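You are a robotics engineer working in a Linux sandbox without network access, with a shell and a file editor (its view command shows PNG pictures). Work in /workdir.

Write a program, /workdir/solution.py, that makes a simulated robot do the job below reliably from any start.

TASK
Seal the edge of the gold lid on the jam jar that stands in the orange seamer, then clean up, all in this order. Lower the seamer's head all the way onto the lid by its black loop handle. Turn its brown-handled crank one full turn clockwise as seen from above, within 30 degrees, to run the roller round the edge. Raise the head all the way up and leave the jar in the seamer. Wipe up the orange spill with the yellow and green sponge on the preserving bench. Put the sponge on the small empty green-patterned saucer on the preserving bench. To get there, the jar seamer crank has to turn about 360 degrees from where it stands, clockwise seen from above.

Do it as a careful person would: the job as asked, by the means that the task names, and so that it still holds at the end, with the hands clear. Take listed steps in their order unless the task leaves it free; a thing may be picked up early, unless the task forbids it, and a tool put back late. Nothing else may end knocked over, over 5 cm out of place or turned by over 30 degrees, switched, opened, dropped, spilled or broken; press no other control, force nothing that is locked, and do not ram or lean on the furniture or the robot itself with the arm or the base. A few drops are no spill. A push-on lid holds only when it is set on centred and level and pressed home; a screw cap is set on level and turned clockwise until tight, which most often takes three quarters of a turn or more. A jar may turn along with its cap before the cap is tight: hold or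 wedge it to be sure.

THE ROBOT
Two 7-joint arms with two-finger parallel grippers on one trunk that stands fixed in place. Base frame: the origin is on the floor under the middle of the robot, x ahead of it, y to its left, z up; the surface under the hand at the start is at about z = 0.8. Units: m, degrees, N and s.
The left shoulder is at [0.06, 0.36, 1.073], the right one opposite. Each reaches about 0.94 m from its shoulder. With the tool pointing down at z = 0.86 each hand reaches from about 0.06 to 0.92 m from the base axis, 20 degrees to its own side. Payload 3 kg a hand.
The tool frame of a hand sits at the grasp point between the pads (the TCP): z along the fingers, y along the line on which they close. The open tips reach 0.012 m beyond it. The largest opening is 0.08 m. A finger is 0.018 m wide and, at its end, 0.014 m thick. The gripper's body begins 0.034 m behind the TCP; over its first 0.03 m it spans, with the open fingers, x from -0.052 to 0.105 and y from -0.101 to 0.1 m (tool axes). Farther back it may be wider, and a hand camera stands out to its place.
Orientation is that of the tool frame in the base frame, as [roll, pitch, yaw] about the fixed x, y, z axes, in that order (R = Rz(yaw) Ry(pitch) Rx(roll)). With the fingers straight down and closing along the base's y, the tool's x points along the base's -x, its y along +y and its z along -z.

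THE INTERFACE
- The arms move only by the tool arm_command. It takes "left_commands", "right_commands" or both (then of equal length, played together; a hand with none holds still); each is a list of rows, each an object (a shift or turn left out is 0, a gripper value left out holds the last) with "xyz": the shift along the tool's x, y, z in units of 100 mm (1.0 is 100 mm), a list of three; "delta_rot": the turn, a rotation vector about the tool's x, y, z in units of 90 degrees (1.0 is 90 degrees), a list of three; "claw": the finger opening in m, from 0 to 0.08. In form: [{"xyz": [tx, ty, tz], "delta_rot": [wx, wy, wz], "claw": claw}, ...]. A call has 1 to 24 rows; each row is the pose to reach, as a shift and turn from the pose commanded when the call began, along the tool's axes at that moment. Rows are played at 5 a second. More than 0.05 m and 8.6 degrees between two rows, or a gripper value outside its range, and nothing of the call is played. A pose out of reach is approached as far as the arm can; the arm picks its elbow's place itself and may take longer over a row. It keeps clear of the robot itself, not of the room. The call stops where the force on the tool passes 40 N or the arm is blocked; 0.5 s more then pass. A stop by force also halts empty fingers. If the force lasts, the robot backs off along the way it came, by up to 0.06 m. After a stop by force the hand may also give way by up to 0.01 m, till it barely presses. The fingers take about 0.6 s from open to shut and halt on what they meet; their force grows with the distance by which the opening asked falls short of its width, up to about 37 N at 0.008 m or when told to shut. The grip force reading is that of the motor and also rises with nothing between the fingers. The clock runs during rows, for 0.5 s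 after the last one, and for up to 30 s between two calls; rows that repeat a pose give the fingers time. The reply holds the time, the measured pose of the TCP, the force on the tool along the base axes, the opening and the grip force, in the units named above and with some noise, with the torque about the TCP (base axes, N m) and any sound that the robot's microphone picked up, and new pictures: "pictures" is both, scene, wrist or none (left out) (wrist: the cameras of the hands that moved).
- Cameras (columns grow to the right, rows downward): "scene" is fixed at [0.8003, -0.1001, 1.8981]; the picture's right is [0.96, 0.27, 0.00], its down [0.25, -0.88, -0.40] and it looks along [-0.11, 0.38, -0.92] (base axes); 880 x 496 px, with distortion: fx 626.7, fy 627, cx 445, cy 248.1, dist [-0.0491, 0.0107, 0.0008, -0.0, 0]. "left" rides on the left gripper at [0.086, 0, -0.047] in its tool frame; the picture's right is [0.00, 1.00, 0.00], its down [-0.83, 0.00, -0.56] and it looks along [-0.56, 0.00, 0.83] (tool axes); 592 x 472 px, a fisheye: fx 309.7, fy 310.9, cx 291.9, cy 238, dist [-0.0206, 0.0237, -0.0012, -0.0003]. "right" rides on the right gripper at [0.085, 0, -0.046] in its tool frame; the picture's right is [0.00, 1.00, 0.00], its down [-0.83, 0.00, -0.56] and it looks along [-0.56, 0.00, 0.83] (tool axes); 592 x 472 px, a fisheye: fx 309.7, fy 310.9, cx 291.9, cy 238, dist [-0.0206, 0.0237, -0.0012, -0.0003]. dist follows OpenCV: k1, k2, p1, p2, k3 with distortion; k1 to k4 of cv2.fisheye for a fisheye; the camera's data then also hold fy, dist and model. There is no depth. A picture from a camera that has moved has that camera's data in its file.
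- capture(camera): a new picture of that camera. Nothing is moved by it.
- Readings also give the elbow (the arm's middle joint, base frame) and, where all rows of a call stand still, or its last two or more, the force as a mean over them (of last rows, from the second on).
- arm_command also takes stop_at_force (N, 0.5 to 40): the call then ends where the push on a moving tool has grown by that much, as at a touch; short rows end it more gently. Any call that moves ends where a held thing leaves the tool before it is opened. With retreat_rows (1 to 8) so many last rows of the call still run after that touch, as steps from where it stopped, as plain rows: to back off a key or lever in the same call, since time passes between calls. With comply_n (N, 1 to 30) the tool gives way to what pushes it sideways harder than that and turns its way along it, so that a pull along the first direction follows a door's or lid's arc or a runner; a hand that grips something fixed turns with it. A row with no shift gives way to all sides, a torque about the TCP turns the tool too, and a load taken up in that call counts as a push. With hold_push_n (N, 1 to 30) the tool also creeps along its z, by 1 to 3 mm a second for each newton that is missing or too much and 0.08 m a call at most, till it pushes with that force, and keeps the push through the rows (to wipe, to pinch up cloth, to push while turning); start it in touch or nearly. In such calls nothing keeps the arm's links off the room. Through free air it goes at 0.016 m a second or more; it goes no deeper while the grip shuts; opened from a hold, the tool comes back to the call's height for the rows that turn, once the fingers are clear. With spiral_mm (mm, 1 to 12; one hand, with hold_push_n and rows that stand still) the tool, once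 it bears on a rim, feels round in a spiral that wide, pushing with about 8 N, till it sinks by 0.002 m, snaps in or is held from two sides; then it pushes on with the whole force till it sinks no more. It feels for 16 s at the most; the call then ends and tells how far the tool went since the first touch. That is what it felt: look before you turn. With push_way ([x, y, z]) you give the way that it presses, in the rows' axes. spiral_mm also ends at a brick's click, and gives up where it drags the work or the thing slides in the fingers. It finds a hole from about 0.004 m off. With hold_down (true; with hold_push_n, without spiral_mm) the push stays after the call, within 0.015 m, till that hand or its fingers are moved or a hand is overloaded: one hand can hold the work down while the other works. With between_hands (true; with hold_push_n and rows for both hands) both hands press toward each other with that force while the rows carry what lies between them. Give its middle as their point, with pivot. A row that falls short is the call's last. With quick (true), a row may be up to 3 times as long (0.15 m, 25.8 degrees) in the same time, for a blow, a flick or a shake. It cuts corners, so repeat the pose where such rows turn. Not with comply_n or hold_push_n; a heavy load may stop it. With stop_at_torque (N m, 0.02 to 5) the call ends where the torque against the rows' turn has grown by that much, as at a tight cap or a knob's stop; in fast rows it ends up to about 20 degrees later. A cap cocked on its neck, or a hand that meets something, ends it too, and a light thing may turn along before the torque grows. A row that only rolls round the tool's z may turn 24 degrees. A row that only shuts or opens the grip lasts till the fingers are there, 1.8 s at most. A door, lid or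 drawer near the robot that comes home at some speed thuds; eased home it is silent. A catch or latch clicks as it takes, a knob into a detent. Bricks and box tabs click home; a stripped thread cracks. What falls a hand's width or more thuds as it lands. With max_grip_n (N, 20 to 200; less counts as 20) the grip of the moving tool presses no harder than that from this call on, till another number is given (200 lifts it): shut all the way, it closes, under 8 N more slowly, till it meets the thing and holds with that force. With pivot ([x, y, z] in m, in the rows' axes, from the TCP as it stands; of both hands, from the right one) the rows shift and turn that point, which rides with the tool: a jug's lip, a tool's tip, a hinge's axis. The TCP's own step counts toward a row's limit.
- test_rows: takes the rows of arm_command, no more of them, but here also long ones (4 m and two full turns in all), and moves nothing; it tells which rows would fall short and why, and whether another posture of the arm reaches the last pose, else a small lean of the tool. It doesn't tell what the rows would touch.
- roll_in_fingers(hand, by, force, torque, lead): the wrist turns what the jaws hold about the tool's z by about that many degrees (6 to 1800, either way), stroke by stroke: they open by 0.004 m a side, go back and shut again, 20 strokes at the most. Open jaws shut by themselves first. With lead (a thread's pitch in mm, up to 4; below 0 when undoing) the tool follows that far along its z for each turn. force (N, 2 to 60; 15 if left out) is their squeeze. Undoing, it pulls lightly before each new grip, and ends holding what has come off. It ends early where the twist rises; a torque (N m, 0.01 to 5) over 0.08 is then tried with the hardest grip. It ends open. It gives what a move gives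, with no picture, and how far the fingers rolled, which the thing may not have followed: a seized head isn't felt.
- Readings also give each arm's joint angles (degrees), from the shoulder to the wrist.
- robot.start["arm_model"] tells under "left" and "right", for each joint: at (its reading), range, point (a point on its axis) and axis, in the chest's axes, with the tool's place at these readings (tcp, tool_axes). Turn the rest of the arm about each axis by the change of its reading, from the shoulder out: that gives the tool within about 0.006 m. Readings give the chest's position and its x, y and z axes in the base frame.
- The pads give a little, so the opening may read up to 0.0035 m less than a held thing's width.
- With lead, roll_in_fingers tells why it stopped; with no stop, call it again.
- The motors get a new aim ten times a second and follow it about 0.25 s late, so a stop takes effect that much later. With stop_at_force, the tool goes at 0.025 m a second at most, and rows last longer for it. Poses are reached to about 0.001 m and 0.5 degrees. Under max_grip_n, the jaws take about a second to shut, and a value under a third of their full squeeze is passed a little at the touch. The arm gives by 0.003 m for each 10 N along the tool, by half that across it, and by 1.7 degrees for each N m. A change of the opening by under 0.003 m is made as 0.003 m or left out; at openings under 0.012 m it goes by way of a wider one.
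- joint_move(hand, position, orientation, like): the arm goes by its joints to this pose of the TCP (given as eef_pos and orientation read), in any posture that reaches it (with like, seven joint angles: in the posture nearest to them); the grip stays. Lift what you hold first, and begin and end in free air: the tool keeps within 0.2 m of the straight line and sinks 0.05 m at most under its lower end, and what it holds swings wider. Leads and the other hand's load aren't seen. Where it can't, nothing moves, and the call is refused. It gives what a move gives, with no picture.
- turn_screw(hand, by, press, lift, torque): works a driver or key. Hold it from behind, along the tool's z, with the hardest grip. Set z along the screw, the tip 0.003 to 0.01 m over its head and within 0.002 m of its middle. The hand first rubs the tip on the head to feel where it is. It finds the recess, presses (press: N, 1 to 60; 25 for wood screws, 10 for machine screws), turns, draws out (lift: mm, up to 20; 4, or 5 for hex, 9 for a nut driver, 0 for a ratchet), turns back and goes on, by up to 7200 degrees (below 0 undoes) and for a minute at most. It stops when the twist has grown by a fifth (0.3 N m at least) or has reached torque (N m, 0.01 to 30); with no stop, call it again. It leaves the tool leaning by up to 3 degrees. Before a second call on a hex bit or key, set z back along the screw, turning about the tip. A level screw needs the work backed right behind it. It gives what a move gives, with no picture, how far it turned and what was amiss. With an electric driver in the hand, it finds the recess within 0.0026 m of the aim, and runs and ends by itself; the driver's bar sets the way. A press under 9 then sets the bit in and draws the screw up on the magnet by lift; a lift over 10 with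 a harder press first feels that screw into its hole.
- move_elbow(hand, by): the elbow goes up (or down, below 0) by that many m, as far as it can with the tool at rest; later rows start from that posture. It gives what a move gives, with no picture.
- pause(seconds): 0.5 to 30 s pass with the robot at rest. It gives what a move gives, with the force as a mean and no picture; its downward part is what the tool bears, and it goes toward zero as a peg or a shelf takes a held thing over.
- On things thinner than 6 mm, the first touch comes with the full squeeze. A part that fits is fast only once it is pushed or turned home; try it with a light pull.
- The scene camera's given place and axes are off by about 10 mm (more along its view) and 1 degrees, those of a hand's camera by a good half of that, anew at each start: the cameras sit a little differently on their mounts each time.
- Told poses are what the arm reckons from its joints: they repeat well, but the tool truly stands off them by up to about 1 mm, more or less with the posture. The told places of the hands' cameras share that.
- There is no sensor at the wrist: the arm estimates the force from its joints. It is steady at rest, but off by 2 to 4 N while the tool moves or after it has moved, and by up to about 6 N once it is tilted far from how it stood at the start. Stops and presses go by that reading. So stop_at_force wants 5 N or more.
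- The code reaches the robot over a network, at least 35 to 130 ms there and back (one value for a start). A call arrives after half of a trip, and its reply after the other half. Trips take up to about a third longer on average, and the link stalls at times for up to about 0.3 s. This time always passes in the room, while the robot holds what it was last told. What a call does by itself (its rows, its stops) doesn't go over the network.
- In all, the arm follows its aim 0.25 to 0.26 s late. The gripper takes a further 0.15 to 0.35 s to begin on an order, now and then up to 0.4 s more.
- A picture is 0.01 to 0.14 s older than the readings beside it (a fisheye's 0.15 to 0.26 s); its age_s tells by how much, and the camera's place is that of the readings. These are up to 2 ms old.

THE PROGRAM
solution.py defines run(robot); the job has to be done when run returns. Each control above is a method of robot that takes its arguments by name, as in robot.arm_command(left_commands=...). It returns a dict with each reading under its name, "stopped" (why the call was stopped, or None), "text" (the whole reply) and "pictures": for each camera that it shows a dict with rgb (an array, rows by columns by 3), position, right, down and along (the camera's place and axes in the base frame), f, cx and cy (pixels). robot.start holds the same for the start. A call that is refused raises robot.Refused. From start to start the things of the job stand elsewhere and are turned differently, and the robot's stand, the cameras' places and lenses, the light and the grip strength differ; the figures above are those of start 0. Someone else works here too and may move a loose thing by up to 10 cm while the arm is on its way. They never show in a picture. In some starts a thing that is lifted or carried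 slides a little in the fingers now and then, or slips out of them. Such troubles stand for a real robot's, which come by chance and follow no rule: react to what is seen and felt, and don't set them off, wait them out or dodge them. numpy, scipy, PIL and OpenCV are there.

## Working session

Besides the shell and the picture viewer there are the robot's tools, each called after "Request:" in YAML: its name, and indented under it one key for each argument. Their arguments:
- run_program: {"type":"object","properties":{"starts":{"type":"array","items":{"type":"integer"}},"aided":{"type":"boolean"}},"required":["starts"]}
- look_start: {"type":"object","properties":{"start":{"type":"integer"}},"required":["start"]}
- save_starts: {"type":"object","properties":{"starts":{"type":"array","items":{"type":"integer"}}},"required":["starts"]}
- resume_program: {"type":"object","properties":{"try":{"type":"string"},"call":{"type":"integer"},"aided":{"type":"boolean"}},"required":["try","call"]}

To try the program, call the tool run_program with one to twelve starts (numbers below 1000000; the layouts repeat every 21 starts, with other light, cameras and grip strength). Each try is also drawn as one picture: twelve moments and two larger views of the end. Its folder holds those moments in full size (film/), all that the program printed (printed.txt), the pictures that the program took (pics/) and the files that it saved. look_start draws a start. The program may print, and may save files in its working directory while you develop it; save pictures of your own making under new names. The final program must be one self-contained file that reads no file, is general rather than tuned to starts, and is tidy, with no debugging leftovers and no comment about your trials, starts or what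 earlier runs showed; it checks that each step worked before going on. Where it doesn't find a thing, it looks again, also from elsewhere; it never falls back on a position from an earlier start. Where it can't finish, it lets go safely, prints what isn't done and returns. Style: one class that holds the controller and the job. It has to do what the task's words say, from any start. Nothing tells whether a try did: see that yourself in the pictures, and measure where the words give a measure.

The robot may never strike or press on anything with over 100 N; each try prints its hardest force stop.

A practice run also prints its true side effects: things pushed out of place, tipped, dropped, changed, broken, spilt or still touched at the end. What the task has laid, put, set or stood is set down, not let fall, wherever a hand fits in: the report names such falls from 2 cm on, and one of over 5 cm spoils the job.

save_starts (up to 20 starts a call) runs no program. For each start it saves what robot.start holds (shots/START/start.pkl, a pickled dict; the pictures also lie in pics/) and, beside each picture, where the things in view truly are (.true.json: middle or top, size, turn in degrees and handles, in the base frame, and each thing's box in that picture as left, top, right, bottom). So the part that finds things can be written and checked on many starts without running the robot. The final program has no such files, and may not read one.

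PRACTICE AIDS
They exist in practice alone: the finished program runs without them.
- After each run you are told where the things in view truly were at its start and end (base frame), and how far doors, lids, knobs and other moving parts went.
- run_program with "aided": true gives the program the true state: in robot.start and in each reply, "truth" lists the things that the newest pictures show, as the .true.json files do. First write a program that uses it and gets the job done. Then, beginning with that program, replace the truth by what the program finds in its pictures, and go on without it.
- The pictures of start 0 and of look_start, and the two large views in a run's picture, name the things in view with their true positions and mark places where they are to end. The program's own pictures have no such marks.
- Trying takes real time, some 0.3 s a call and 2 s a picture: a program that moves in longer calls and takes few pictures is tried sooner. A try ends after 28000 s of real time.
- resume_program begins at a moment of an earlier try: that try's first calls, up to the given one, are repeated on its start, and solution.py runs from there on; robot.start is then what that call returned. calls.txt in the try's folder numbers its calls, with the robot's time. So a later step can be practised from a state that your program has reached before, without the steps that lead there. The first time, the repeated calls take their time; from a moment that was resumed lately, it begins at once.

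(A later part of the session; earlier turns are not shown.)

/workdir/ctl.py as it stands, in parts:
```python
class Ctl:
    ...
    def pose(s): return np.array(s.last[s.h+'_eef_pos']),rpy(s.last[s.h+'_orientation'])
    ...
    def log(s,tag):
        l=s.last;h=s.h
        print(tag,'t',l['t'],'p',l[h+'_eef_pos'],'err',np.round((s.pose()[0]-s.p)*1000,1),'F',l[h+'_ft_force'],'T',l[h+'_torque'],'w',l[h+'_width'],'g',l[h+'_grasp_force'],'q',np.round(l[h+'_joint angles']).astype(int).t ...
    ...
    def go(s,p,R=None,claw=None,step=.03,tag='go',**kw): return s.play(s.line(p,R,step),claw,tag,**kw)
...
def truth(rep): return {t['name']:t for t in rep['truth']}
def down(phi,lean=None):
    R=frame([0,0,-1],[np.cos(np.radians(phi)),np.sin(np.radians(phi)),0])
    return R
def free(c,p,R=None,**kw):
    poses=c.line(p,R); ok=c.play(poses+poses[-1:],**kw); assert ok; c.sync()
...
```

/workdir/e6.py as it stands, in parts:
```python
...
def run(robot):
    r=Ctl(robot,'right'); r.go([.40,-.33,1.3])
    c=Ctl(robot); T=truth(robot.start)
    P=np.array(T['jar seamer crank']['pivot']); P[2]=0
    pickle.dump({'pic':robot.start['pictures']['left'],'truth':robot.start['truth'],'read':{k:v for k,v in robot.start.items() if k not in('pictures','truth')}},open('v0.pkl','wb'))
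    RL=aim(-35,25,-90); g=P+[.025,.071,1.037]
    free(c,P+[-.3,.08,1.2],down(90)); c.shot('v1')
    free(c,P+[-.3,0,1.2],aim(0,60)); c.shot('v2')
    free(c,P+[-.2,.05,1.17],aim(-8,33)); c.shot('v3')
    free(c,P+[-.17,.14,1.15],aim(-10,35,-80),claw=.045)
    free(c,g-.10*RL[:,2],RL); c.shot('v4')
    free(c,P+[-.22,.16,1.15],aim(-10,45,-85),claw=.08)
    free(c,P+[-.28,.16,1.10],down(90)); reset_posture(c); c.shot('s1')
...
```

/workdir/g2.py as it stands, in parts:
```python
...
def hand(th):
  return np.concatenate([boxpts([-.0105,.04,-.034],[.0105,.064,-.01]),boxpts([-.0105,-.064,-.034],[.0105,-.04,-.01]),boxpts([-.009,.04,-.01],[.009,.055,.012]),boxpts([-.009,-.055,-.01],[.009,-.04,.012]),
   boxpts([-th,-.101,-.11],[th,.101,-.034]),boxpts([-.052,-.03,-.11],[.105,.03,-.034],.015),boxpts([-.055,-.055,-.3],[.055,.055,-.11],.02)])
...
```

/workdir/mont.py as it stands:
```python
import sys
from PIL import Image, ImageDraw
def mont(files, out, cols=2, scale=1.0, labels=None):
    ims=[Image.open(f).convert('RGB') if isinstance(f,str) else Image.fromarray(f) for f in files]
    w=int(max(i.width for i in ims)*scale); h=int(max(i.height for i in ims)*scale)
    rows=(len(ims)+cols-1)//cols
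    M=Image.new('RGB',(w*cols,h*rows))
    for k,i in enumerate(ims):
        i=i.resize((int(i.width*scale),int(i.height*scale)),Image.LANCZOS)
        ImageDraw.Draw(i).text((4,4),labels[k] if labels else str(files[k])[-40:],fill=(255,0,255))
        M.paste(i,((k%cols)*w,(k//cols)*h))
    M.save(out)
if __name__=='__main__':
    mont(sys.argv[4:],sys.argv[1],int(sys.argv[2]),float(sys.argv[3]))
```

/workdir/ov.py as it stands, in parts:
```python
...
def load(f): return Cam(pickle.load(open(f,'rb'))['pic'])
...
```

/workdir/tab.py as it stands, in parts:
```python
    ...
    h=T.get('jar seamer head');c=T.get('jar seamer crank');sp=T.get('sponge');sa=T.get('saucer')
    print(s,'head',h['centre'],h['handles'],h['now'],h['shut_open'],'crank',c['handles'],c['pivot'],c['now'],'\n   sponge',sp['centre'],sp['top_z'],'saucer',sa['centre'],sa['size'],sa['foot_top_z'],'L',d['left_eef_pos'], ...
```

View /workdir/v/a.png

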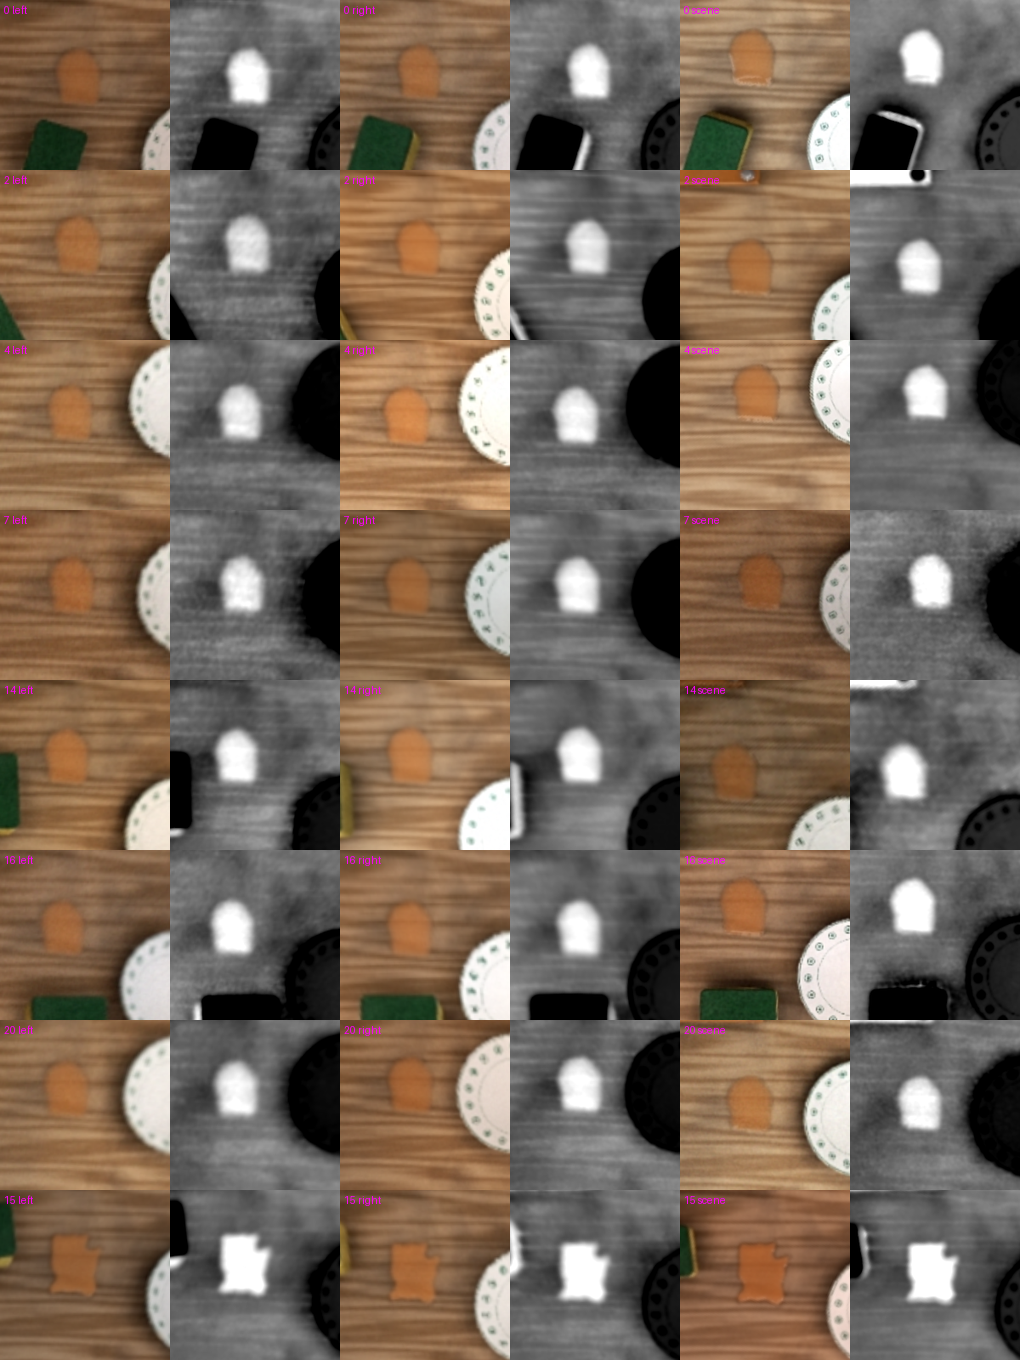

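```bash
mkdir -p /workdir/src && cd /workdir && cat > src/a_geometry.py <<'E'
"""Seal the jar in the seamer, wipe up the spill and put the sponge on its saucer."""
from itertools import combinations, product
from types import SimpleNamespace

import cv2
import numpy as np
from scipy import ndimage
from scipy.optimize import least_squares, minimize
from scipy.spatial.transform import Rotation

UP = np.array([0.0, 0.0, 1.0])
BENCH = 0.8

# The seamer in its own frame: origin on the bench under the crank's axis, x toward the column.
PLATE = (-0.10, 0.16, -0.08, 0.08)
PLATE_TOP = 0.012
HEAD_LOW, HEAD_HIGH = 0.173, 0.277  # height of the loop at the two ends of the head's travel
LOOP = [(0.02, 0.03), (0.02, 0.075), (0.10, 0.075), (0.10, 0.03)]
LOOP_RADIUS = 0.007
CRANK_RADIUS = 0.085
KNOB_RADIUS = 0.012
KNOB_SPAN = (0.062, 0.122)  # above the loop

SPONGE = np.array([0.09, 0.06, 0.032])
SAUCER_RADIUS = 0.072
SAUCER_RIM = 0.018


# ---------------------------------------------------------------- geometry

def unit(v):
    return v / np.linalg.norm(v, axis=-1, keepdims=True)


def turn(rotvec):
    return Rotation.from_rotvec(rotvec).as_matrix()


def about_z(degrees):
    return turn(UP * np.radians(degrees))


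def heading(degrees):
    return np.array([np.cos(np.radians(degrees)), np.sin(np.radians(degrees))])


def bearing(v):
    return np.degrees(np.arctan2(v[1], v[0]))


def wrap(degrees, period=360):
    return (degrees + period / 2) % period - period / 2


def aim(yaw, pitch=90, roll=0):
    """Tool axes with the fingers heading to yaw, dipped by pitch; unrolled, the camera is on top."""
    z = np.r_[heading(yaw) * np.cos(np.radians(pitch)), -np.sin(np.radians(pitch))]
    x = np.r_[heading(yaw) * np.sin(np.radians(pitch)), np.cos(np.radians(pitch))]
    return np.c_[x, np.cross(z, x), z] @ about_z(roll)


def at_height(xy, z):
    xy = np.asarray(xy, float)
    return np.concatenate([xy, np.broadcast_to(z, xy.shape[:-1])[..., None]], axis=-1)


def box_corners(low, high):
    return np.array(list(product(*zip(low, high))))


def grid(centre, half, cell):
    """Points of a square patch; the first index runs along x, the second along y."""
    steps = np.arange(-round(half / cell), round(half / cell) + 1) * cell
    return np.stack(np.meshgrid(steps, steps, indexing="ij"), axis=-1) + centre


def climb(score, start, scale):
    """The maximum of score near start, and the score there."""
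    start, scale = np.asarray(start, float), np.asarray(scale, float)
    simplex = np.vstack([np.zeros(len(start)), np.eye(len(start))])
    best = minimize(lambda u: -score(start + u * scale), simplex[0], method="Nelder-Mead",
                    options={"initial_simplex": simplex, "xatol": 0.02, "fatol": 1e-4})
    return start + best.x * scale, -best.fun

E
cat > src/b_camera.py <<'E'

# ---------------------------------------------------------------- wrist pictures

def ramp(value, zero, one):
    return np.clip((value - zero) / (one - zero), 0, 1)


def make_view(picture, tool_position, tool_axes, opening, mount, wood=None):
    """A wrist picture with its camera, its colours relative to the bench and the part not hidden by the hand."""
    view = SimpleNamespace(
        told_position=np.array(picture["position"], float),
        told_axes=Rotation.from_matrix(np.c_[picture["right"], picture["down"], picture["along"]]).as_matrix(),
        focal=np.array([picture["f"], picture.get("fy", picture["f"])]),
        centre=np.array([picture["cx"], picture["cy"]]),
        lens=np.r_[np.asarray(picture["dist"], float)[::-1], 1.0])
    set_mount(view, mount)

    rgb = np.log(cv2.GaussianBlur(np.asarray(picture["rgb"], np.float32), (0, 0), 0.7) + 6)
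    tone = np.dstack([rgb[..., 0] - rgb[..., 1], rgb[..., 1] - rgb[..., 2], rgb[..., 1]])
    rows, columns = np.indices(tone.shape[:2])
    off_axis = np.hypot(columns - view.centre[0], rows - view.centre[1]) / view.focal[0]
    clear = ((off_axis < 1.05) & (rows < view.centre[1] + 0.5 * view.focal[1])).astype(np.uint8)
    for side in (-1, 1):
        finger = np.vstack([box_corners([-0.014, -0.004, 0.016], [0.014, 0.02, 0.016]),
                            box_corners([-0.016, -0.004, -0.034], [0.016, 0.04, -0.034])]) + [0, opening / 2, 0]
        pixels = project(view, finger * [1, side, 1] @ tool_axes.T + tool_position)
        cv2.fillConvexPoly(clear, cv2.convexHull(pixels.astype(np.int32)), 0)
    view.clear = clear.astype(np.float32)

    colours = tone[clear > 0][::7]
    view.wood = np.array([0.28, 0.35, 4.7]) if wood is None else wood
    for width in (0.16, 0.1, 0.07, 0.07) if wood is None else (0.06,):
        near = np.linalg.norm(colours[:, :2] - view.wood[:2], axis=1) < width
        if near.mean() > 0.05:
            view.wood = np.median(colours[near], axis=0)
    view.red, view.yellow, view.light = np.moveaxis(tone - view.wood, 2, 0).astype(np.float32)
    return view


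def set_mount(view, mount):
    """Correct the told camera by a shift and a turn in its own axes."""
    view.position = view.told_position + view.told_axes @ mount[:3]
    view.axes = view.told_axes @ turn(mount[3:6])


def project(view, points):
    local = (points - view.position) @ view.axes
    radius = np.linalg.norm(local[..., :2], axis=-1) + 1e-12
    angle = np.minimum(np.arctan2(radius, local[..., 2]), 1.5)
    bent = angle * np.polyval(view.lens, angle ** 2)
    return local[..., :2] * (bent / radius)[..., None] * view.focal + view.centre


def on_plane(view, pixels, z):
    flat = (pixels - view.centre) / view.focal
    bent = np.linalg.norm(flat, axis=-1) + 1e-12
    angle = bent
    for _ in range(6):
        angle = bent / np.polyval(view.lens, angle ** 2)
    rays = np.concatenate([flat * (np.sin(angle) / bent)[..., None], np.cos(angle)[..., None]], -1) @ view.axes.T
    return view.position[:2] + rays[..., :2] * ((z - view.position[2]) / rays[..., 2])[..., None]


def sample(view, image, points):
    """The image's values where the points show, 0 outside the picture."""
    pixels = project(view, points)
    return ndimage.map_coordinates(image, [pixels[..., 1], pixels[..., 0]], order=1)


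def is_wood(view):
    return ((np.hypot(view.red, view.yellow) < 0.15) & (np.abs(view.light) < 0.6)).astype(np.float32)


def is_orange(view):
    return ramp(view.red + view.yellow, 0.1, 0.8) * ramp(view.yellow, 0.0, 0.25) * ramp(view.red, -0.05, 0.1)


def is_black(view):
    return ramp(view.light, -0.5, -1.2) * ramp(view.red + view.yellow, 0.3, 0.0)


def match_grain(first, second, points, bench, reach):
    """Pixel pairs where two views show the same bit of the bench's grain, and how firmly each pair holds."""
    size, cell = 14, points[1, 0, 0] - points[0, 0, 0]
    span = size + reach
    plane = at_height(points, bench)
    grain, usable = [], True
    for view in (first, second):
        light = sample(view, view.light, plane)
        grain.append(cv2.GaussianBlur(light, (0, 0), 0.8) - cv2.GaussianBlur(light, (0, 0), 5))
        usable = usable & (ndimage.uniform_filter(sample(view, is_wood(view) * view.clear, plane), 2 * size + 1) > 0.97)
    pairs = []
    for i, j in product(range(span, len(points) - span, size), repeat=2):
        if not usable[i, j]:
            continue
        patch = grain[0][i - size:i + size + 1, j - size:j + size + 1]
        fit = cv2.matchTemplate(grain[1][i - span:i + span + 1, j - span:j + span + 1], patch, cv2.TM_CCOEFF_NORMED)
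        a, b = np.unravel_index(fit.argmax(), fit.shape)
        if fit[a, b] < 0.7 or min(a, b) == 0 or max(a, b) == 2 * reach:
            continue
        slope = np.gradient(fit[a - 1:a + 2, b - 1:b + 2], edge_order=2)
        curve = -np.array([[part[1, 1] for part in np.gradient(s, edge_order=2)] for s in slope])
        values, vectors = np.linalg.eigh(curve)
        if values[0] <= 0:
            continue
        peak = np.array([a, b]) - reach + np.clip(np.linalg.solve(curve, [s[1, 1] for s in slope]), -1, 1)
        pairs.append((project(first, plane[i, j]), project(second, at_height(points[i, j] + peak * cell, bench)),
                      (vectors * np.sqrt(values / values[1])).T))
    return [np.array(column) for column in zip(*pairs)]


def calibrate(views, centre):
    """The camera's mounting error and the bench's height that bring the grain of all views together."""
    points = grid(centre, 0.42, 0.0015)
    expected = np.r_[np.zeros(6), BENCH]
    spread = np.r_[[0.005] * 3, [0.01] * 3, 0.003]
    guess = expected

    def misfit(x):
        for view in views:
            set_mount(view, x)
        errors = [np.einsum("nij,nj->ni", firm, on_plane(a, in_a, x[6]) - on_plane(b, in_b, x[6])).ravel() / 0.0005
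                  for a, b, in_a, in_b, firm in matches]
        return np.concatenate(errors + [(x - expected) / spread])

    for reach in (16, 5):
        matches = [(a, b, *match_grain(a, b, points, guess[6], reach)) for a, b in combinations(views, 2)]
        matches = [match for match in matches if len(match) > 2]
        for softness in (8, 2, 1):
            guess = least_squares(misfit, guess, x_scale=spread, loss="cauchy", f_scale=softness).x
        agreeing = (np.abs(misfit(guess)[:-7].reshape(-1, 2)).max(axis=1) < 2).sum()
    return guess[:6], guess[6], agreeing

E
cat > dev.py <<'E'
import pickle,json,glob,time
for f in sorted(glob.glob('/workdir/src/[a-d]_*.py')): exec(open(f).read())
from PIL import Image
from mont import mont
np.set_printoptions(precision=4,suppress=True,linewidth=200)
def rpy(o): return Rotation.from_euler('xyz',o,degrees=True).as_matrix()
def mk(pic,rd,mount=np.zeros(6),wood=None):
    v=make_view(pic,np.array(rd['left_eef_pos']),rpy(rd['left_orientation']),rd['left_width'],mount,wood); v.rgb=pic['rgb']; v.rd=rd; return v
def lv(f,mount=np.zeros(6),wood=None):
    d=pickle.load(open(f,'rb')); v=mk(d['pic'],d['read'],mount,wood); v.truth={t['name']:t for t in d['truth'] or []}; return v
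def ls(s):
    d=pickle.load(open(f'/workdir/shots/{s}/start.pkl','rb')); v=mk(d['pictures']['left'],d); T={}
    for c in ['scene','left','right']:
        for t in json.load(open(f'/workdir/shots/{s}/pics/000_{c}.true.json'))['things']: T[t['name']]=t
    v.truth=T; return v
def g8(x,lo=0,hi=1): return np.repeat((np.clip((x-lo)/(hi-lo),0,1)*255).astype(np.uint8)[...,None],3,2)
E
cat > t1.py <<'E'
from dev import *
for r in ('008_start13','009_start13','008_start9','009_start9','009_start18'):
    V=[lv(f'runs/{r}/{n}.pkl') for n in ('v0','v1','v2','v3','s1','s2')]
    P=np.array(V[0].truth['jar seamer crank']['pivot'][:2])
    for sub in ((0,1,2,3),(0,1,2,3,4,5),(1,2,3)):
        for v in V: set_mount(v,np.zeros(6))
        t=time.time(); m,b,n=calibrate([V[i] for i in sub],P+[-.15,.03]); print(r,sub,m[:3]*1000,np.degrees(m[3:]),round(b,4),n,round(time.time()-t,1))
    print([v.wood.round(2) for v in V])
E
python t1.py
```

```text
008_start13 (0, 1, 2, 3) [ 5.5162  4.7181 -7.9601] [-0.0786  0.054  -0.5188] 0.8007 1667 3.5
008_start13 (0, 1, 2, 3, 4, 5) [ 4.8062  4.6649 -9.0452] [-0.1299  0.1629 -0.7114] 0.8042 3577 8.5
008_start13 (1, 2, 3) [ 4.6507  5.756  -9.8984] [-0.2192  0.0272 -0.7296] 0.8092 756 1.9
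[array([0.27, 0.32, 4.6 ], dtype=float32), array([0.26, 0.31, 4.67], dtype=float32), array([0.26, 0.3 , 4.69], dtype=float32), array([0.26, 0.31, 4.63], dtype=float32), array([0.26, 0.3 , 4.7 ], dtype=float32), array([0.26, 0.31, 4.7 ], dtype=float32)]
009_start13 (0, 1, 2, 3) [ 5.2061  4.9041 -8.7372] [-0.0954  0.0766 -0.6634] 0.8023 1630 3.9
009_start13 (0, 1, 2, 3, 4, 5) [ 5.4378  4.2535 -8.8259] [-0.1369  0.0848 -0.6953] 0.8014 3746 9.2
009_start13 (1, 2, 3) [  4.3237   6.4377 -11.035 ] [-0.2263  0.0177 -0.8493] 0.8131 738 1.9
[array([0.27, 0.32, 4.6 ], dtype=float32), array([0.26, 0.31, 4.68], dtype=float32), array([0.26, 0.3 , 4.6 ], dtype=float32), array([0.26, 0.31, 4.59], dtype=float32), array([0.26, 0.3 , 4.77], dtype=float32), array([0.26, 0.31, 4.62], dtype=float32)]
008_start9 (0, 1, 2, 3) [5.9014 0.4765 0.8539] [-0.2065  0.4797 -0.0646] 0.8 1546 3.7
008_start9 (0, 1, 2, 3, 4, 5) [6.151  0.3966 0.7998] [-0.2382  0.4209  0.0004] 0.8015 3419 8.4
008_start9 (1, 2, 3) [ 5.0434  0.917  -0.3905] [-0.3205  0.4882 -0.182 ] 0.8049 674 1.6
[array([0.27, 0.34, 4.66], dtype=float32), array([0.26, 0.33, 4.75], dtype=float32), array([0.26, 0.32, 4.74], dtype=float32), array([0.27, 0.34, 4.6 ], dtype=float32), array([0.26, 0.33, 4.77], dtype=float32), array([0.26, 0.33, 4.78], dtype=float32)]
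009_start9 (0, 1, 2, 3) [6.0853 1.0692 1.0328] [-0.1749  0.3888  0.1119] 0.8007 1548 3.3
009_start9 (0, 1, 2, 3, 4, 5) [5.9158 0.8415 0.4865] [-0.2316  0.4027  0.0895] 0.8037 3399 7.7
009_start9 (1, 2, 3) [ 5.6529  1.6204 -0.3123] [-0.278   0.3518  0.0453] 0.8067 661 1.6
[array([0.27, 0.34, 4.66], dtype=float32), array([0.26, 0.33, 4.74], dtype=float32), array([0.26, 0.33, 4.61], dtype=float32), array([0.27, 0.34, 4.65], dtype=float32), array([0.26, 0.33, 4.8 ], dtype=float32), array([0.26, 0.33, 4.71], dtype=float32)]
009_start18 (0, 1, 2, 3) [ 3.9074  0.1717 12.9852] [-0.0703  0.1815 -0.3889] 0.7983 1481 3.5
009_start18 (0, 1, 2, 3, 4, 5) [ 3.7601  0.0024 12.5521] [-0.1055  0.2192 -0.4735] 0.7994 3274 8.2
009_start18 (1, 2, 3) [ 2.7889  1.5659 10.2429] [-0.2745  0.1428 -0.686 ] 0.8087 650 1.5
[array([0.2 , 0.32, 4.86], dtype=float32), array([0.19, 0.3 , 4.81], dtype=float32), array([0.19, 0.3 , 4.77], dtype=float32), array([0.2 , 0.31, 4.73], dtype=float32), array([0.19, 0.3 , 4.86], dtype=float32), array([0.19, 0.31, 4.76], dtype=float32)]
```

```bash
cd /workdir && cat > t2.py <<'E'
from dev import *
for r in ('009_start13','009_start9','009_start18'):
    V=[lv(f'runs/{r}/{n}.pkl') for n in ('v0','v1','v2','v3','s1','s2')]
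    P=np.array(V[0].truth['jar seamer crank']['pivot'][:2])
    for v in V:
        R=rpy(v.rd['left_orientation']); print(R.T@(v.told_position-v.rd['left_eef_pos'])*1000, np.degrees(Rotation.from_matrix(R.T@v.told_axes).as_rotvec()))
    m,b,n=calibrate(V,P+[-.15,.03]); pts=grid(P+[-.15,.03],.42,.0015)
    M=[(i,j,*match_grain(V[i],V[j],pts,b,5)) for i,j in combinations(range(6),2)]
    for i,j,ia,ib,f in M[:6]:
        e=np.einsum("nij,nj->ni",f,on_plane(V[i],ia,b)-on_plane(V[j],ib,b))*1000; print(i,j,len(e),np.median(np.abs(e),0))
    def mis(x):
        for k,v in enumerate(V): set_mount(v,x[:6]+x[7+6*k:13+6*k])
        return np.concatenate([np.einsum("nij,nj->ni",f,on_plane(V[i],ia,x[6])-on_plane(V[j],ib,x[6])).ravel()/.0005 for i,j,ia,ib,f in M]+[x[7:]/np.tile([.0005]*3+[.001]*3,6)])
    x=least_squares(mis,np.r_[m,b,np.zeros(36)],x_scale=.001,loss='cauchy').x
    print(x[:3]*1000,np.degrees(x[3:6]),x[6],np.median(np.abs(mis(x)[:-36]))*.5); y=x[7:].reshape(6,6); print(np.c_[y[:,:3]*1000,np.degrees(y[:,3:])].round(2))
E
python t2.py
```

```text
[ 85.7  -1.2 -47.1] [-26.8825 -26.8781  87.1415]
[ 84.6656  -0.1826 -47.3045] [-26.8824 -26.7779  87.1067]
[ 85.8898   1.0822 -47.0713] [-26.7211 -26.7297  87.0864]
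[ 86.228   1.624 -47.224] [-26.7211 -26.663   87.167 ]
[ 84.8009   0.104  -47.3   ] [-26.883  -26.7606  87.1914]
[ 84.7831  -0.6542 -47.498 ] [-26.8976 -26.8801  87.1374]
0 1 293 [0.1953 0.1766]
0 2 362 [0.168  0.2782]
0 3 254 [0.202  0.2175]
0 4 272 [0.1518 0.3228]
0 5 264 [0.1718 0.2724]
1 2 290 [0.0676 0.2275]
[-28.5631  52.9681  95.0416] [-0.1927  0.1081 -0.7361] 1.1777686043476485 0.00047089939743091266
[[ -51.89    0.02  179.37    0.     -0.      0.  ]
 [  18.71   20.76   37.43    0.     -0.      0.  ]
 [   0.01   -0.01   13.04    0.     -0.      0.  ]
 [  63.41   85.18  -56.67    0.      0.     -0.  ]
 [  -0.02  144.52   -0.02   -0.      0.     -0.  ]
 [  49.27   -0.02 -158.15   -0.      0.     -0.  ]]
[ 86.8   0.7 -46.8] [-26.9293 -26.856   87.0407]
[ 86.1563  -1.0492 -47.1518] [-26.8019 -26.7233  86.9858]
[ 84.8077  -0.5806 -47.7818] [-26.6636 -26.7677  86.9385]
[ 85.1726   0.1869 -48.2118] [-26.7653 -26.803   87.0341]
[ 86.3985  -1.1152 -47.0964] [-26.9371 -26.7348  87.0158]
[ 87.0569   0.1518 -47.4481] [-26.899  -26.8345  87.0219]
0 1 301 [0.1707 0.4082]
0 2 372 [0.1202 0.4909]
0 3 228 [0.1699 0.36  ]
0 4 278 [0.1321 0.2993]
0 5 266 [0.1366 0.3146]
1 2 279 [0.1238 0.1502]
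[-24.689   50.2671  24.2586] [-0.2871  0.4383 -0.1652] 1.2230489524332915 0.00044833696487928153
[[  -0.01  -45.31  209.15    0.     -0.     -0.  ]
 [  19.87    0.08   37.5    -0.     -0.      0.  ]
 [ -64.83   -0.01   39.02    0.     -0.      0.  ]
 [  -0.03   73.21  -29.46    0.     -0.      0.  ]
 [   0.03  120.96   -0.     -0.      0.     -0.  ]
 [  91.65   -3.59 -145.4    -0.      0.     -0.  ]]
[ 86.6  -1.  -47.3] [-26.8685 -26.8353  87.0127]
[ 84.7163  -0.8838 -47.0513] [-26.8461 -26.7989  86.9691]
[ 85.5575   1.2513 -47.5041] [-26.8018 -26.78    86.9736]
[ 84.9604   1.5564 -47.671 ] [-26.7229 -26.7405  87.0602]
[ 84.4892  -1.0172 -47.441 ] [-26.8485 -26.7095  87.0449]
[ 85.8663  -0.7209 -46.7983] [-26.8941 -26.7953  87.0331]
0 1 267 [0.1761 0.2983]
0 2 363 [0.1392 0.3689]
0 3 202 [0.1835 0.2561]
0 4 262 [0.1239 0.4804]
0 5 243 [0.1463 0.5316]
1 2 289 [0.1471 0.3713]
[-46.2212  92.918   54.1061] [-0.2074  0.2642 -0.6264] 1.2352933174472447 0.00047297337126271617
[[  -0.     22.24  140.82    0.      0.      0.  ]
 [  -0.     -0.     21.97    0.     -0.      0.  ]
 [   0.01   -0.01    0.01    0.     -0.      0.  ]
 [  70.07   58.69  -85.27    0.      0.     -0.  ]
 [ -19.23  121.95  -14.8    -0.      0.     -0.  ]
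 [  52.78  -38.28 -186.1    -0.      0.     -0.  ]]
```

```bash
cd /workdir && python - <<'E'
s=open('src/b_camera.py').read()
s=s[:s.index('def calibrate')]+'''def calibrate(views, centre):
    """The camera's mounting error that brings the grain of all views together, and how many patches agree."""
    points = grid(centre, 0.42, 0.0015)
    spread = np.repeat([0.005, 0.01], 3)
    mount = np.zeros(6)

    def misfit(x):
        for view in views:
            set_mount(view, x)
        gaps = [np.einsum("nij,nj->ni", firm, on_plane(a, in_a, BENCH) - on_plane(b, in_b, BENCH)).ravel()
                for a, b, in_a, in_b, firm in matches]
        return np.concatenate([gap / 0.0005 for gap in gaps] + [x / spread])

    for reach in (20, 5):
        matches = [(a, b, *match_grain(a, b, points, reach)) for a, b in combinations(views, 2)]
        matches = [match for match in matches if len(match) > 2]
        for softness in (8, 2):
            mount = least_squares(misfit, mount, x_scale=spread, loss="cauchy", f_scale=softness).x
        agreeing = (np.abs(misfit(mount)[:-6].reshape(-1, 2)).max(axis=1) < 2).sum()
    return mount, agreeing

'''
s=s.replace('points, bench, reach','points, reach').replace('points, bench)','points, BENCH)').replace('cell, bench)','cell, BENCH)')
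open('src/b_camera.py','w').write(s)
E
cat > t3.py <<'E'
from dev import *
def circle(c,r,n=40):
    a=np.linspace(0,2*np.pi,n); return np.array(c)+np.c_[r*np.cos(a),r*np.sin(a),0*a]
def poly(pts,n=12):
    pts=np.array(pts,float); return np.concatenate([np.linspace(a,b,n) for a,b in zip(pts[:-1],pts[1:])])
def rect(x0,x1,y0,y1,z): return poly([[x0,y0,z],[x1,y0,z],[x1,y1,z],[x0,y1,z],[x0,y0,z]])
def draw(v,curves,im=None,S=3,gain=1.5,box=None):
    im=np.clip(v.rgb.astype(float)*gain,0,255).astype(np.uint8) if im is None else im
    if box is None:
        uv=project(v,np.concatenate(curves)); box=np.r_[np.maximum(uv.min(0)-20,0),np.minimum(uv.max(0)+20,[592,472])].astype(int)
    im=cv2.resize(im[box[1]:box[3],box[0]:box[2]],None,fx=S,fy=S,interpolation=cv2.INTER_CUBIC)
    for c in curves:
        uv=(project(v,c)-box[:2]+.5)*S-.5
        cv2.polylines(im,[np.round(uv*16).astype(np.int32)],False,(0,255,255),1,cv2.LINE_AA,4)
    return im
def side(ims,out):
    H=max(i.shape[0] for i in ims); Image.fromarray(np.hstack([np.pad(i,((0,H-i.shape[0]),(0,0),(0,0))) for i in ims])).save(out)
if __name__=='__main__':
  for r in ('008_start13','009_start13','008_start9','009_start9','009_start18'):
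    V=[lv(f'runs/{r}/{n}.pkl') for n in ('v0','v1','v2','v3','v4')]
    P=np.array(V[0].truth['jar seamer crank']['pivot'][:2])
    m,n=calibrate(V[:4],P+[-.15,.03]); print(r,m[:3]*1000,np.degrees(m[3:]),n)
  set_mount(V[4],m)
  cur=[rect(-.1,.16,-.08,.08,.812),circle([-.085,0,1.099],.012),circle([-.085,0,1.159],.012),circle([0,0,.934],.044),
      rect(-.03,.11,-.022,.022,1.052),poly([[.02,.022,1.037],[.02,.075,1.037],[.1,.075,1.037],[.1,.022,1.037]]),
      poly([[0,0,1.052],[0,0,1.08],[-.085,0,1.08],[-.085,0,1.1]]),poly([[.135,0,.812],[.135,0,1.25]]),circle([0,0,1.0],.05)]
  cur=[c+np.r_[P,0] for c in cur]
  side([draw(V[3],cur,S=2.5),draw(V[4],cur,S=2),draw(V[1],cur[:1],S=2.5)],'v/a.png')
E
python t3.py
```

```text
008_start13 [ 5.6821  4.5184 -7.891 ] [-0.0852  0.0461 -0.516 ] 1666
009_start13 [ 5.6993  4.2416 -8.4841] [-0.1164  0.0509 -0.6443] 1658
008_start9 [5.9335 0.4927 0.8388] [-0.2043  0.4791 -0.0719] 1559
009_start9 [6.266  0.8457 1.103 ] [-0.1842  0.3818  0.1018] 1561
009_start18 [ 3.6302  0.7086 12.716 ] [-0.058   0.1969 -0.43  ] 1463
```

View /workdir/v/a.png

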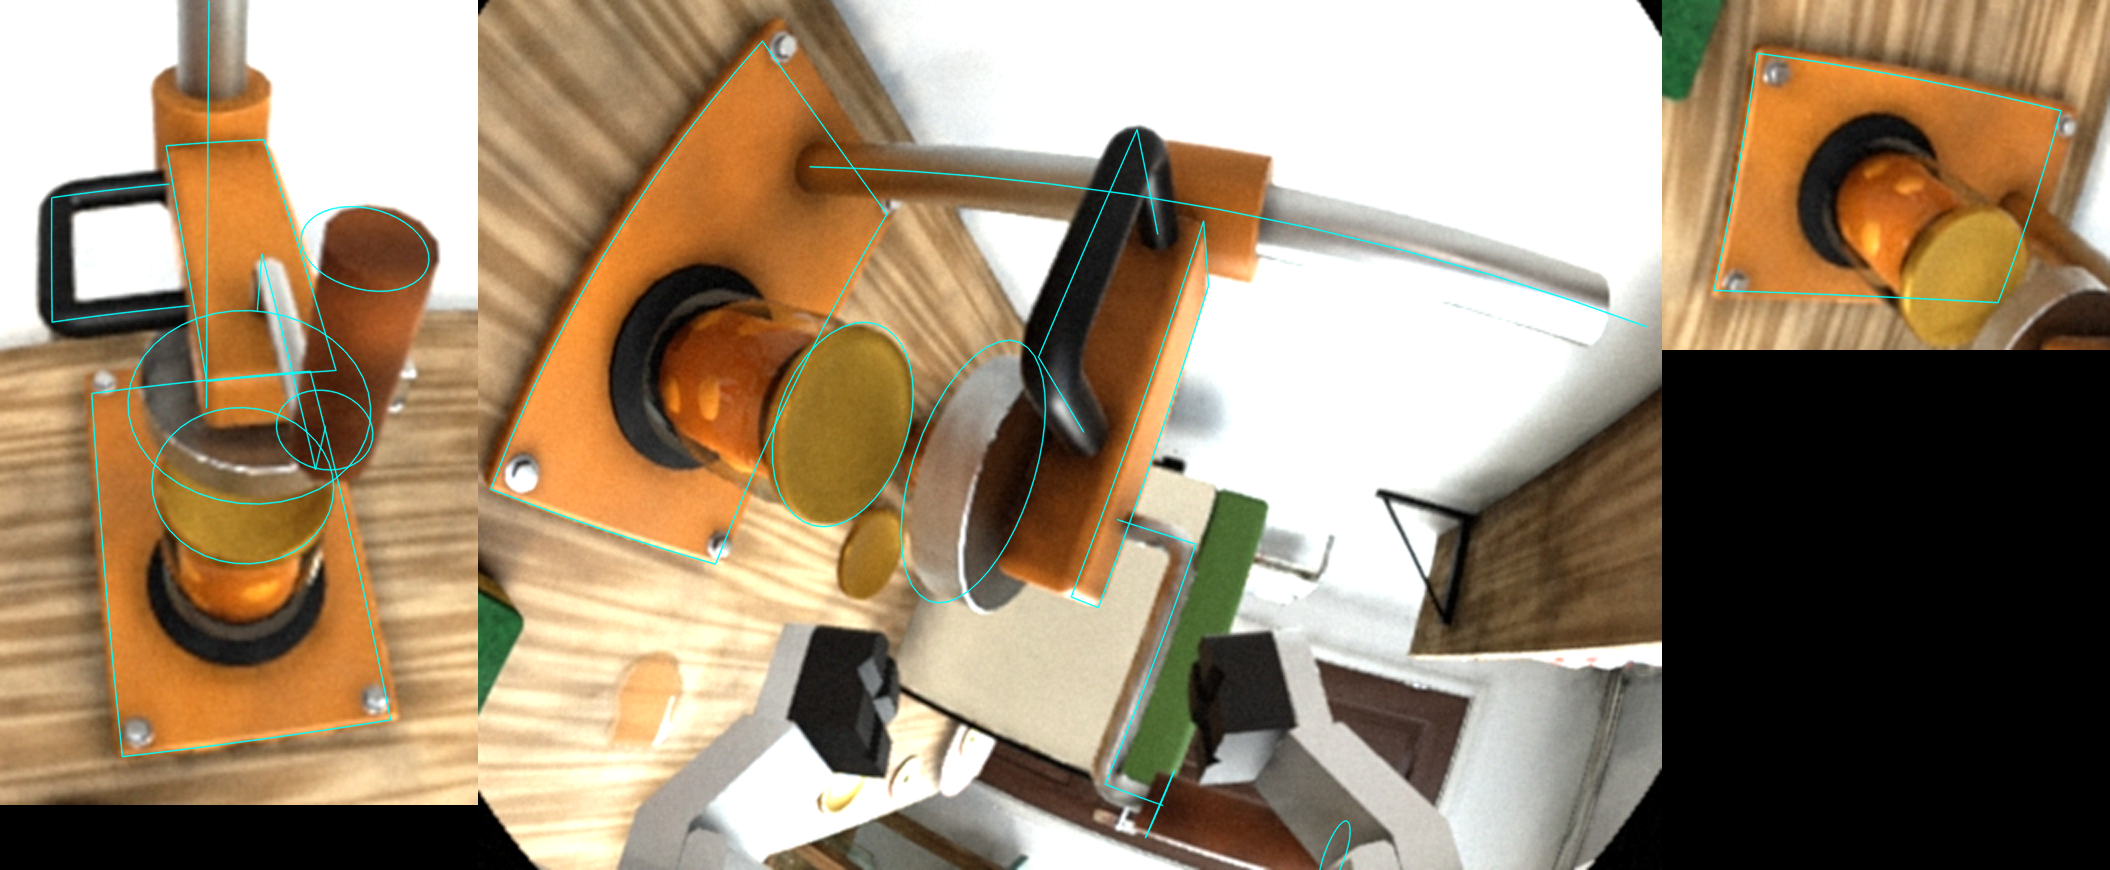

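```bash
cd /workdir && cat > e7.py <<'E'
def snap(c,name):
    p0=np.array(c.last['left_eef_pos']); out=[]
    for k in range(2):
        c.last=c.r.pause(seconds=.5); out.append((np.array(c.last['left_eef_pos'])-p0)*1000)
    c.last=c.r.capture(camera='left'); d=c.last['pictures']['left']; p,R=c.pose()
    print('SETTLE',name,np.round(out,1).tolist(),np.round((p-p0)*1000,1),'cam',np.round(R.T@(np.array(d['position'])-p)*1000,1),d.get('age_s'),[k for k in d if k!='rgb'] if name=='v1' else '')
    pickle.dump({'pic':d,'truth':c.last.get('truth'),'read':{k:v for k,v in c.last.items() if k not in('pictures','truth')}},open(name+'.pkl','wb'))
def run(robot):
    r=Ctl(robot,'right'); r.go([.40,-.33,1.3])
    c=Ctl(robot); T=truth(robot.start); c.log=lambda t:None
    P=np.array(T['jar seamer crank']['pivot']); P[2]=0
    pickle.dump({'pic':robot.start['pictures']['left'],'truth':robot.start['truth'],'read':{k:v for k,v in robot.start.items() if k not in('pictures','truth')}},open('v0.pkl','wb'))
    RL=aim(-35,25,-90); g=P+[.025,.071,1.037]
    free(c,P+[-.27,-.03,1.05],down(160)); snap(c,'va')
    free(c,P+[-.28,.06,1.10],down(90)); snap(c,'v1')
    free(c,P+[-.28,-.02,1.12],aim(5,60)); snap(c,'v2')
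    free(c,P+[-.2,.05,1.17],aim(-8,33)); snap(c,'v3')
    free(c,P+[-.17,.14,1.15],aim(-10,35,-80),claw=.045); snap(c,'v5')
    free(c,g-.10*RL[:,2],RL); snap(c,'v4')
E
cat base.py ctl.py e7.py > solution.py
```

```text
(no output)
```

Request:
run_program:
  starts: [18,13,5,20]
  aided: true

```text
start 18: the program crashed; ended at 9 s after 5 calls; force stops 0; side effects: spare sponge was laid on the spill, not wiped over it; picture: runs/010_start18/film.png
truly, at the start (base frame, m): jar seamer head middle [0.94, 0.297, 1.027], slid to 0.04 (shut 0.0, open 0.106); jar seamer crank middle [0.847, 0.283, 1.099], turned to 0.0 degrees (shut 0.0, open 360.0); sponge middle [0.742, 0.393, 0.816]; saucer middle [0.576, 0.112, 0.809], turned -90.0 degrees
truly, at the end (base frame, m): jar seamer head middle [0.94, 0.297, 1.027], slid to 0.04 (shut 0.0, open 0.106); jar seamer crank middle [0.847, 0.283, 1.099], turned to 0.0 degrees (shut 0.0, open 360.0); sponge middle [0.742, 0.393, 0.816]; saucer middle [0.576, 0.112, 0.809], turned -90.0 degrees; open apricot jam jar middle [0.63, 0.44, 0.853], turned -90.0 degrees; canning lid middle [0.91, 0.29, 0.93], turned 0.0 degrees; open apricot jam jar middle [0.91, 0.29, 0.873], turned 0.0 degrees; fruit dryer dial middle [0.721, -0.35, 1.078], turned to 0.0 degrees (shut 0.0, open 180.0); canning lid middle [0.85, 0.03, 0.803], turned 0.0 degrees; canning lid middle [0.6, -0.08, 0.803], turned -90.0 degrees; tomato press crank middle [0.91, 0.584, 0.963], turned to -0.0 degrees (shut 0.0, open 360.0); open apricot jam jar middle [0.95, 0.02, 0.853], turned 0.0 degrees
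truly, parts that move: jar seamer head slides from 0 (shut) to 106 (open) mm: 40 at the start, 40 to 40 on the way, 40 at the end; jar seamer crank turns from 0 (shut) to 360 (open) degrees: 0 at the start, 0 to 0 on the way, 0 at the end; fruit dryer dial turns from 0 (shut) to 180 (open) degrees: 0 at the start, 0 to 0 on the way, 0 at the end; tomato press crank turns from 0 (shut) to 360 (open) degrees: -0 at the start, -0 to -0 on the way, -0 at the end
go t 2.8 p [0.3994, -0.3299, 1.2998] err [-0.6  0.1 -0.2] F [2.4, 0.5, -0.3] T [0.06, 0.37, 0.06] w 0.08 g 0.1 q [26, -37, -13, 119, -8, 98, 14] [0.04, 0.0]  ["right joints allow a turn about the tool's z of: [220.0, -320.0]"]
Traceback (most recent call last):
  File "solution.py", line 154, in run
    free(c,P+[-.27,-.03,1.05],down(160)); snap(c,'va')
                                          ~~~~^^^^^^^^
  File "solution.py", line 145, in snap
    c.last=c.r.capture(camera='left'); d=c.last['pictures']['left']; p,R=c.pose()
                                                                         ~~~~~~^^
  File "solution.py", line 83, in pose
    def pose(s): return np.array(s.last[s.h+'_eef_pos']),rpy(s.last[s.h+'_orientation'])
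                                 ~~~~~~^^^^^^^^^^^^^^^^
KeyError: 'left_eef_pos'

start 13: the program crashed; ended at 8 s after 5 calls; force stops 0; side effects: spare sponge was laid on the spill, not wiped over it; picture: runs/010_start13/film.png
truly, at the start (base frame, m): jar seamer head middle [0.89, 0.247, 1.027], slid to 0.04 (shut 0.0, open 0.106); jar seamer crank middle [0.797, 0.233, 1.099], turned to 0.0 degrees (shut 0.0, open 360.0); sponge middle [0.606, 0.288, 0.816]; saucer middle [0.571, 0.024, 0.809], turned -175.0 degrees; fruit dryer dial middle [0.671, -0.4, 1.078], turned to 0.0 degrees (shut 0.0, open 180.0)
truly, at the end (base frame, m): jar seamer head middle [0.89, 0.247, 1.027], slid to 0.04 (shut 0.0, open 0.106); jar seamer crank middle [0.797, 0.233, 1.099], turned to 0.0 degrees (shut 0.0, open 360.0); sponge middle [0.606, 0.288, 0.816]; saucer middle [0.571, 0.024, 0.809], turned -175.0 degrees; open apricot jam jar middle [0.58, 0.39, 0.853], turned -90.0 degrees; canning lid middle [0.86, 0.24, 0.93], turned 0.0 degrees; open apricot jam jar middle [0.86, 0.24, 0.873], turned 0.0 degrees; fruit dryer dial middle [0.671, -0.4, 1.078], turned to 0.0 degrees (shut 0.0, open 180.0); canning lid middle [0.8, -0.02, 0.803], turned 0.0 degrees; canning lid middle [0.55, -0.13, 0.803], turned -90.0 degrees; tomato press crank middle [0.86, 0.534, 0.963], turned to -0.0 degrees (shut 0.0, open 360.0); open apricot jam jar middle [0.9, -0.03, 0.853], turned 0.0 degrees
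truly, parts that move: jar seamer head slides from 0 (shut) to 106 (open) mm: 40 at the start, 40 to 40 on the way, 40 at the end; jar seamer crank turns from 0 (shut) to 360 (open) degrees: 0 at the start, 0 to 0 on the way, 0 at the end; fruit dryer dial turns from 0 (shut) to 180 (open) degrees: 0 at the start, 0 to 0 on the way, 0 at the end; tomato press crank turns from 0 (shut) to 360 (open) degrees: -0 at the start, -0 to -0 on the way, -0 at the end
go t 2.8 p [0.3997, -0.3298, 1.3] err [-0.3  0.2  0. ] F [-1.2, 1.2, -0.9] T [-0.04, -0.23, -0.06] w 0.08 g 0.0 q [20, -37, -10, 119, -6, 97, 12] [0.04, 0.0]  ["right joints allow a turn about the tool's z of: [220.0, -320.0]"]
Traceback (most recent call last):
  File "solution.py", line 154, in run
    free(c,P+[-.27,-.03,1.05],down(160)); snap(c,'va')
                                          ~~~~^^^^^^^^
  File "solution.py", line 145, in snap
    c.last=c.r.capture(camera='left'); d=c.last['pictures']['left']; p,R=c.pose()
                                                                         ~~~~~~^^
  File "solution.py", line 83, in pose
    def pose(s): return np.array(s.last[s.h+'_eef_pos']),rpy(s.last[s.h+'_orientation'])
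                                 ~~~~~~^^^^^^^^^^^^^^^^
KeyError: 'left_eef_pos'

start 5: the program crashed; ended at 9 s after 5 calls; force stops 0; side effects: spare sponge was laid on the spill, not wiped over it; picture: runs/010_start5/film.png
truly, at the start (base frame, m): jar seamer head middle [0.89, 0.297, 1.027], slid to 0.04 (shut 0.0, open 0.106); jar seamer crank middle [0.797, 0.283, 1.099], turned to 0.0 degrees (shut 0.0, open 360.0); sponge middle [0.5, 0.323, 0.816]; saucer middle [0.6, 0.06, 0.809], turned 0.0 degrees; fruit dryer dial middle [0.671, -0.35, 1.078], turned to 0.0 degrees (shut 0.0, open 180.0)
truly, at the end (base frame, m): jar seamer head middle [0.89, 0.297, 1.027], slid to 0.04 (shut 0.0, open 0.106); jar seamer crank middle [0.797, 0.283, 1.099], turned to 0.0 degrees (shut 0.0, open 360.0); sponge middle [0.5, 0.323, 0.816]; saucer middle [0.6, 0.06, 0.809], turned 0.0 degrees; open apricot jam jar middle [0.58, 0.44, 0.853], turned -90.0 degrees; canning lid middle [0.86, 0.29, 0.93], turned 0.0 degrees; open apricot jam jar middle [0.86, 0.29, 0.873], turned 0.0 degrees; fruit dryer dial middle [0.671, -0.35, 1.078], turned to 0.0 degrees (shut 0.0, open 180.0); canning lid middle [0.8, 0.03, 0.803], turned 0.0 degrees; canning lid middle [0.55, -0.08, 0.803], turned -90.0 degrees; tomato press crank middle [0.86, 0.584, 0.963], turned to -0.0 degrees (shut 0.0, open 360.0); open apricot jam jar middle [0.9, 0.02, 0.853], turned 0.0 degrees
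truly, parts that move: jar seamer head slides from 0 (shut) to 106 (open) mm: 40 at the start, 40 to 40 on the way, 40 at the end; jar seamer crank turns from 0 (shut) to 360 (open) degrees: 0 at the start, 0 to 0 on the way, 0 at the end; fruit dryer dial turns from 0 (shut) to 180 (open) degrees: 0 at the start, 0 to 0 on the way, 0 at the end; tomato press crank turns from 0 (shut) to 360 (open) degrees: -0 at the start, -0 to -0 on the way, -0 at the end
go t 2.8 p [0.3997, -0.3302, 1.2999] err [-0.3 -0.2 -0.1] F [0.4, 2.0, 0.8] T [-0.25, 0.08, 0.0] w 0.0799 g 0.0 q [23, -37, -11, 119, -7, 98, 13] [0.04, 0.0]  ["right joints allow a turn about the tool's z of: [220.0, -320.0]"]
Traceback (most recent call last):
  File "solution.py", line 154, in run
    free(c,P+[-.27,-.03,1.05],down(160)); snap(c,'va')
                                          ~~~~^^^^^^^^
  File "solution.py", line 145, in snap
    c.last=c.r.capture(camera='left'); d=c.last['pictures']['left']; p,R=c.pose()
                                                                         ~~~~~~^^
  File "solution.py", line 83, in pose
    def pose(s): return np.array(s.last[s.h+'_eef_pos']),rpy(s.last[s.h+'_orientation'])
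                                 ~~~~~~^^^^^^^^^^^^^^^^
KeyError: 'left_eef_pos'

start 20: the program crashed; ended at 8 s after 5 calls; force stops 0; side effects: spare sponge was laid on the spill, not wiped over it; picture: runs/010_start20/film.png
truly, at the start (base frame, m): jar seamer head middle [0.89, 0.247, 1.027], slid to 0.04 (shut 0.0, open 0.106); jar seamer crank middle [0.797, 0.233, 1.099], turned to 0.0 degrees (shut 0.0, open 360.0); sponge middle [0.716, 0.368, 0.816]; saucer middle [0.637, 0.029, 0.809], turned -177.0 degrees; fruit dryer dial middle [0.671, -0.4, 1.078], turned to 0.0 degrees (shut 0.0, open 180.0); fruit dryer door middle [0.674, -0.306, 0.925], turned to 0.0 degrees (shut 0.0, open 115.0)
truly, at the end (base frame, m): jar seamer head middle [0.89, 0.247, 1.027], slid to 0.04 (shut 0.0, open 0.106); jar seamer crank middle [0.797, 0.233, 1.099], turned to 0.0 degrees (shut 0.0, open 360.0); sponge middle [0.716, 0.368, 0.816]; saucer middle [0.637, 0.029, 0.809], turned -177.0 degrees; open apricot jam jar middle [0.58, 0.39, 0.853], turned -90.0 degrees; canning lid middle [0.86, 0.24, 0.93], turned 0.0 degrees; open apricot jam jar middle [0.86, 0.24, 0.873], turned 0.0 degrees; fruit dryer dial middle [0.671, -0.4, 1.078], turned to 0.0 degrees (shut 0.0, open 180.0); canning lid middle [0.8, -0.02, 0.803], turned 0.0 degrees; canning lid middle [0.55, -0.13, 0.803], turned -90.0 degrees; tomato press crank middle [0.86, 0.534, 0.963], turned to -0.0 degrees (shut 0.0, open 360.0); open apricot jam jar middle [0.9, -0.03, 0.853], turned 0.0 degrees
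truly, parts that move: jar seamer head slides from 0 (shut) to 106 (open) mm: 40 at the start, 40 to 40 on the way, 40 at the end; jar seamer crank turns from 0 (shut) to 360 (open) degrees: 0 at the start, 0 to 0 on the way, 0 at the end; fruit dryer dial turns from 0 (shut) to 180 (open) degrees: 0 at the start, 0 to 0 on the way, 0 at the end; fruit dryer door turns from 0 (shut) to 115 (open) degrees: 0 at the start, 0 to 0 on the way, 0 at the end; tomato press crank turns from 0 (shut) to 360 (open) degrees: -0 at the start, -0 to -0 on the way, -0 at the end
go t 2.8 p [0.4002, -0.3298, 1.2993] err [ 0.2  0.2 -0.7] F [1.5, 1.0, -1.2] T [-0.14, 0.11, -0.14] w 0.08 g 0.2 q [17, -36, -8, 119, -4, 97, 10] [0.04, 0.0]  ["right joints allow a turn about the tool's z of: [220.0, -320.0]"]
Traceback (most recent call last):
  File "solution.py", line 154, in run
    free(c,P+[-.27,-.03,1.05],down(160)); snap(c,'va')
                                          ~~~~^^^^^^^^
  File "solution.py", line 145, in snap
    c.last=c.r.capture(camera='left'); d=c.last['pictures']['left']; p,R=c.pose()
                                                                         ~~~~~~^^
  File "solution.py", line 83, in pose
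    def pose(s): return np.array(s.last[s.h+'_eef_pos']),rpy(s.last[s.h+'_orientation'])
                                 ~~~~~~^^^^^^^^^^^^^^^^
KeyError: 'left_eef_pos'
```

```bash
cd /workdir && sed -i "s/c.last=c.r.capture(camera='left'); d=c.last\['pictures'\]\['left'\]/d=c.r.capture(camera='left')['pictures']['left']/" e7.py && cat base.py ctl.py e7.py > solution.py
```

```text
(no output)
```

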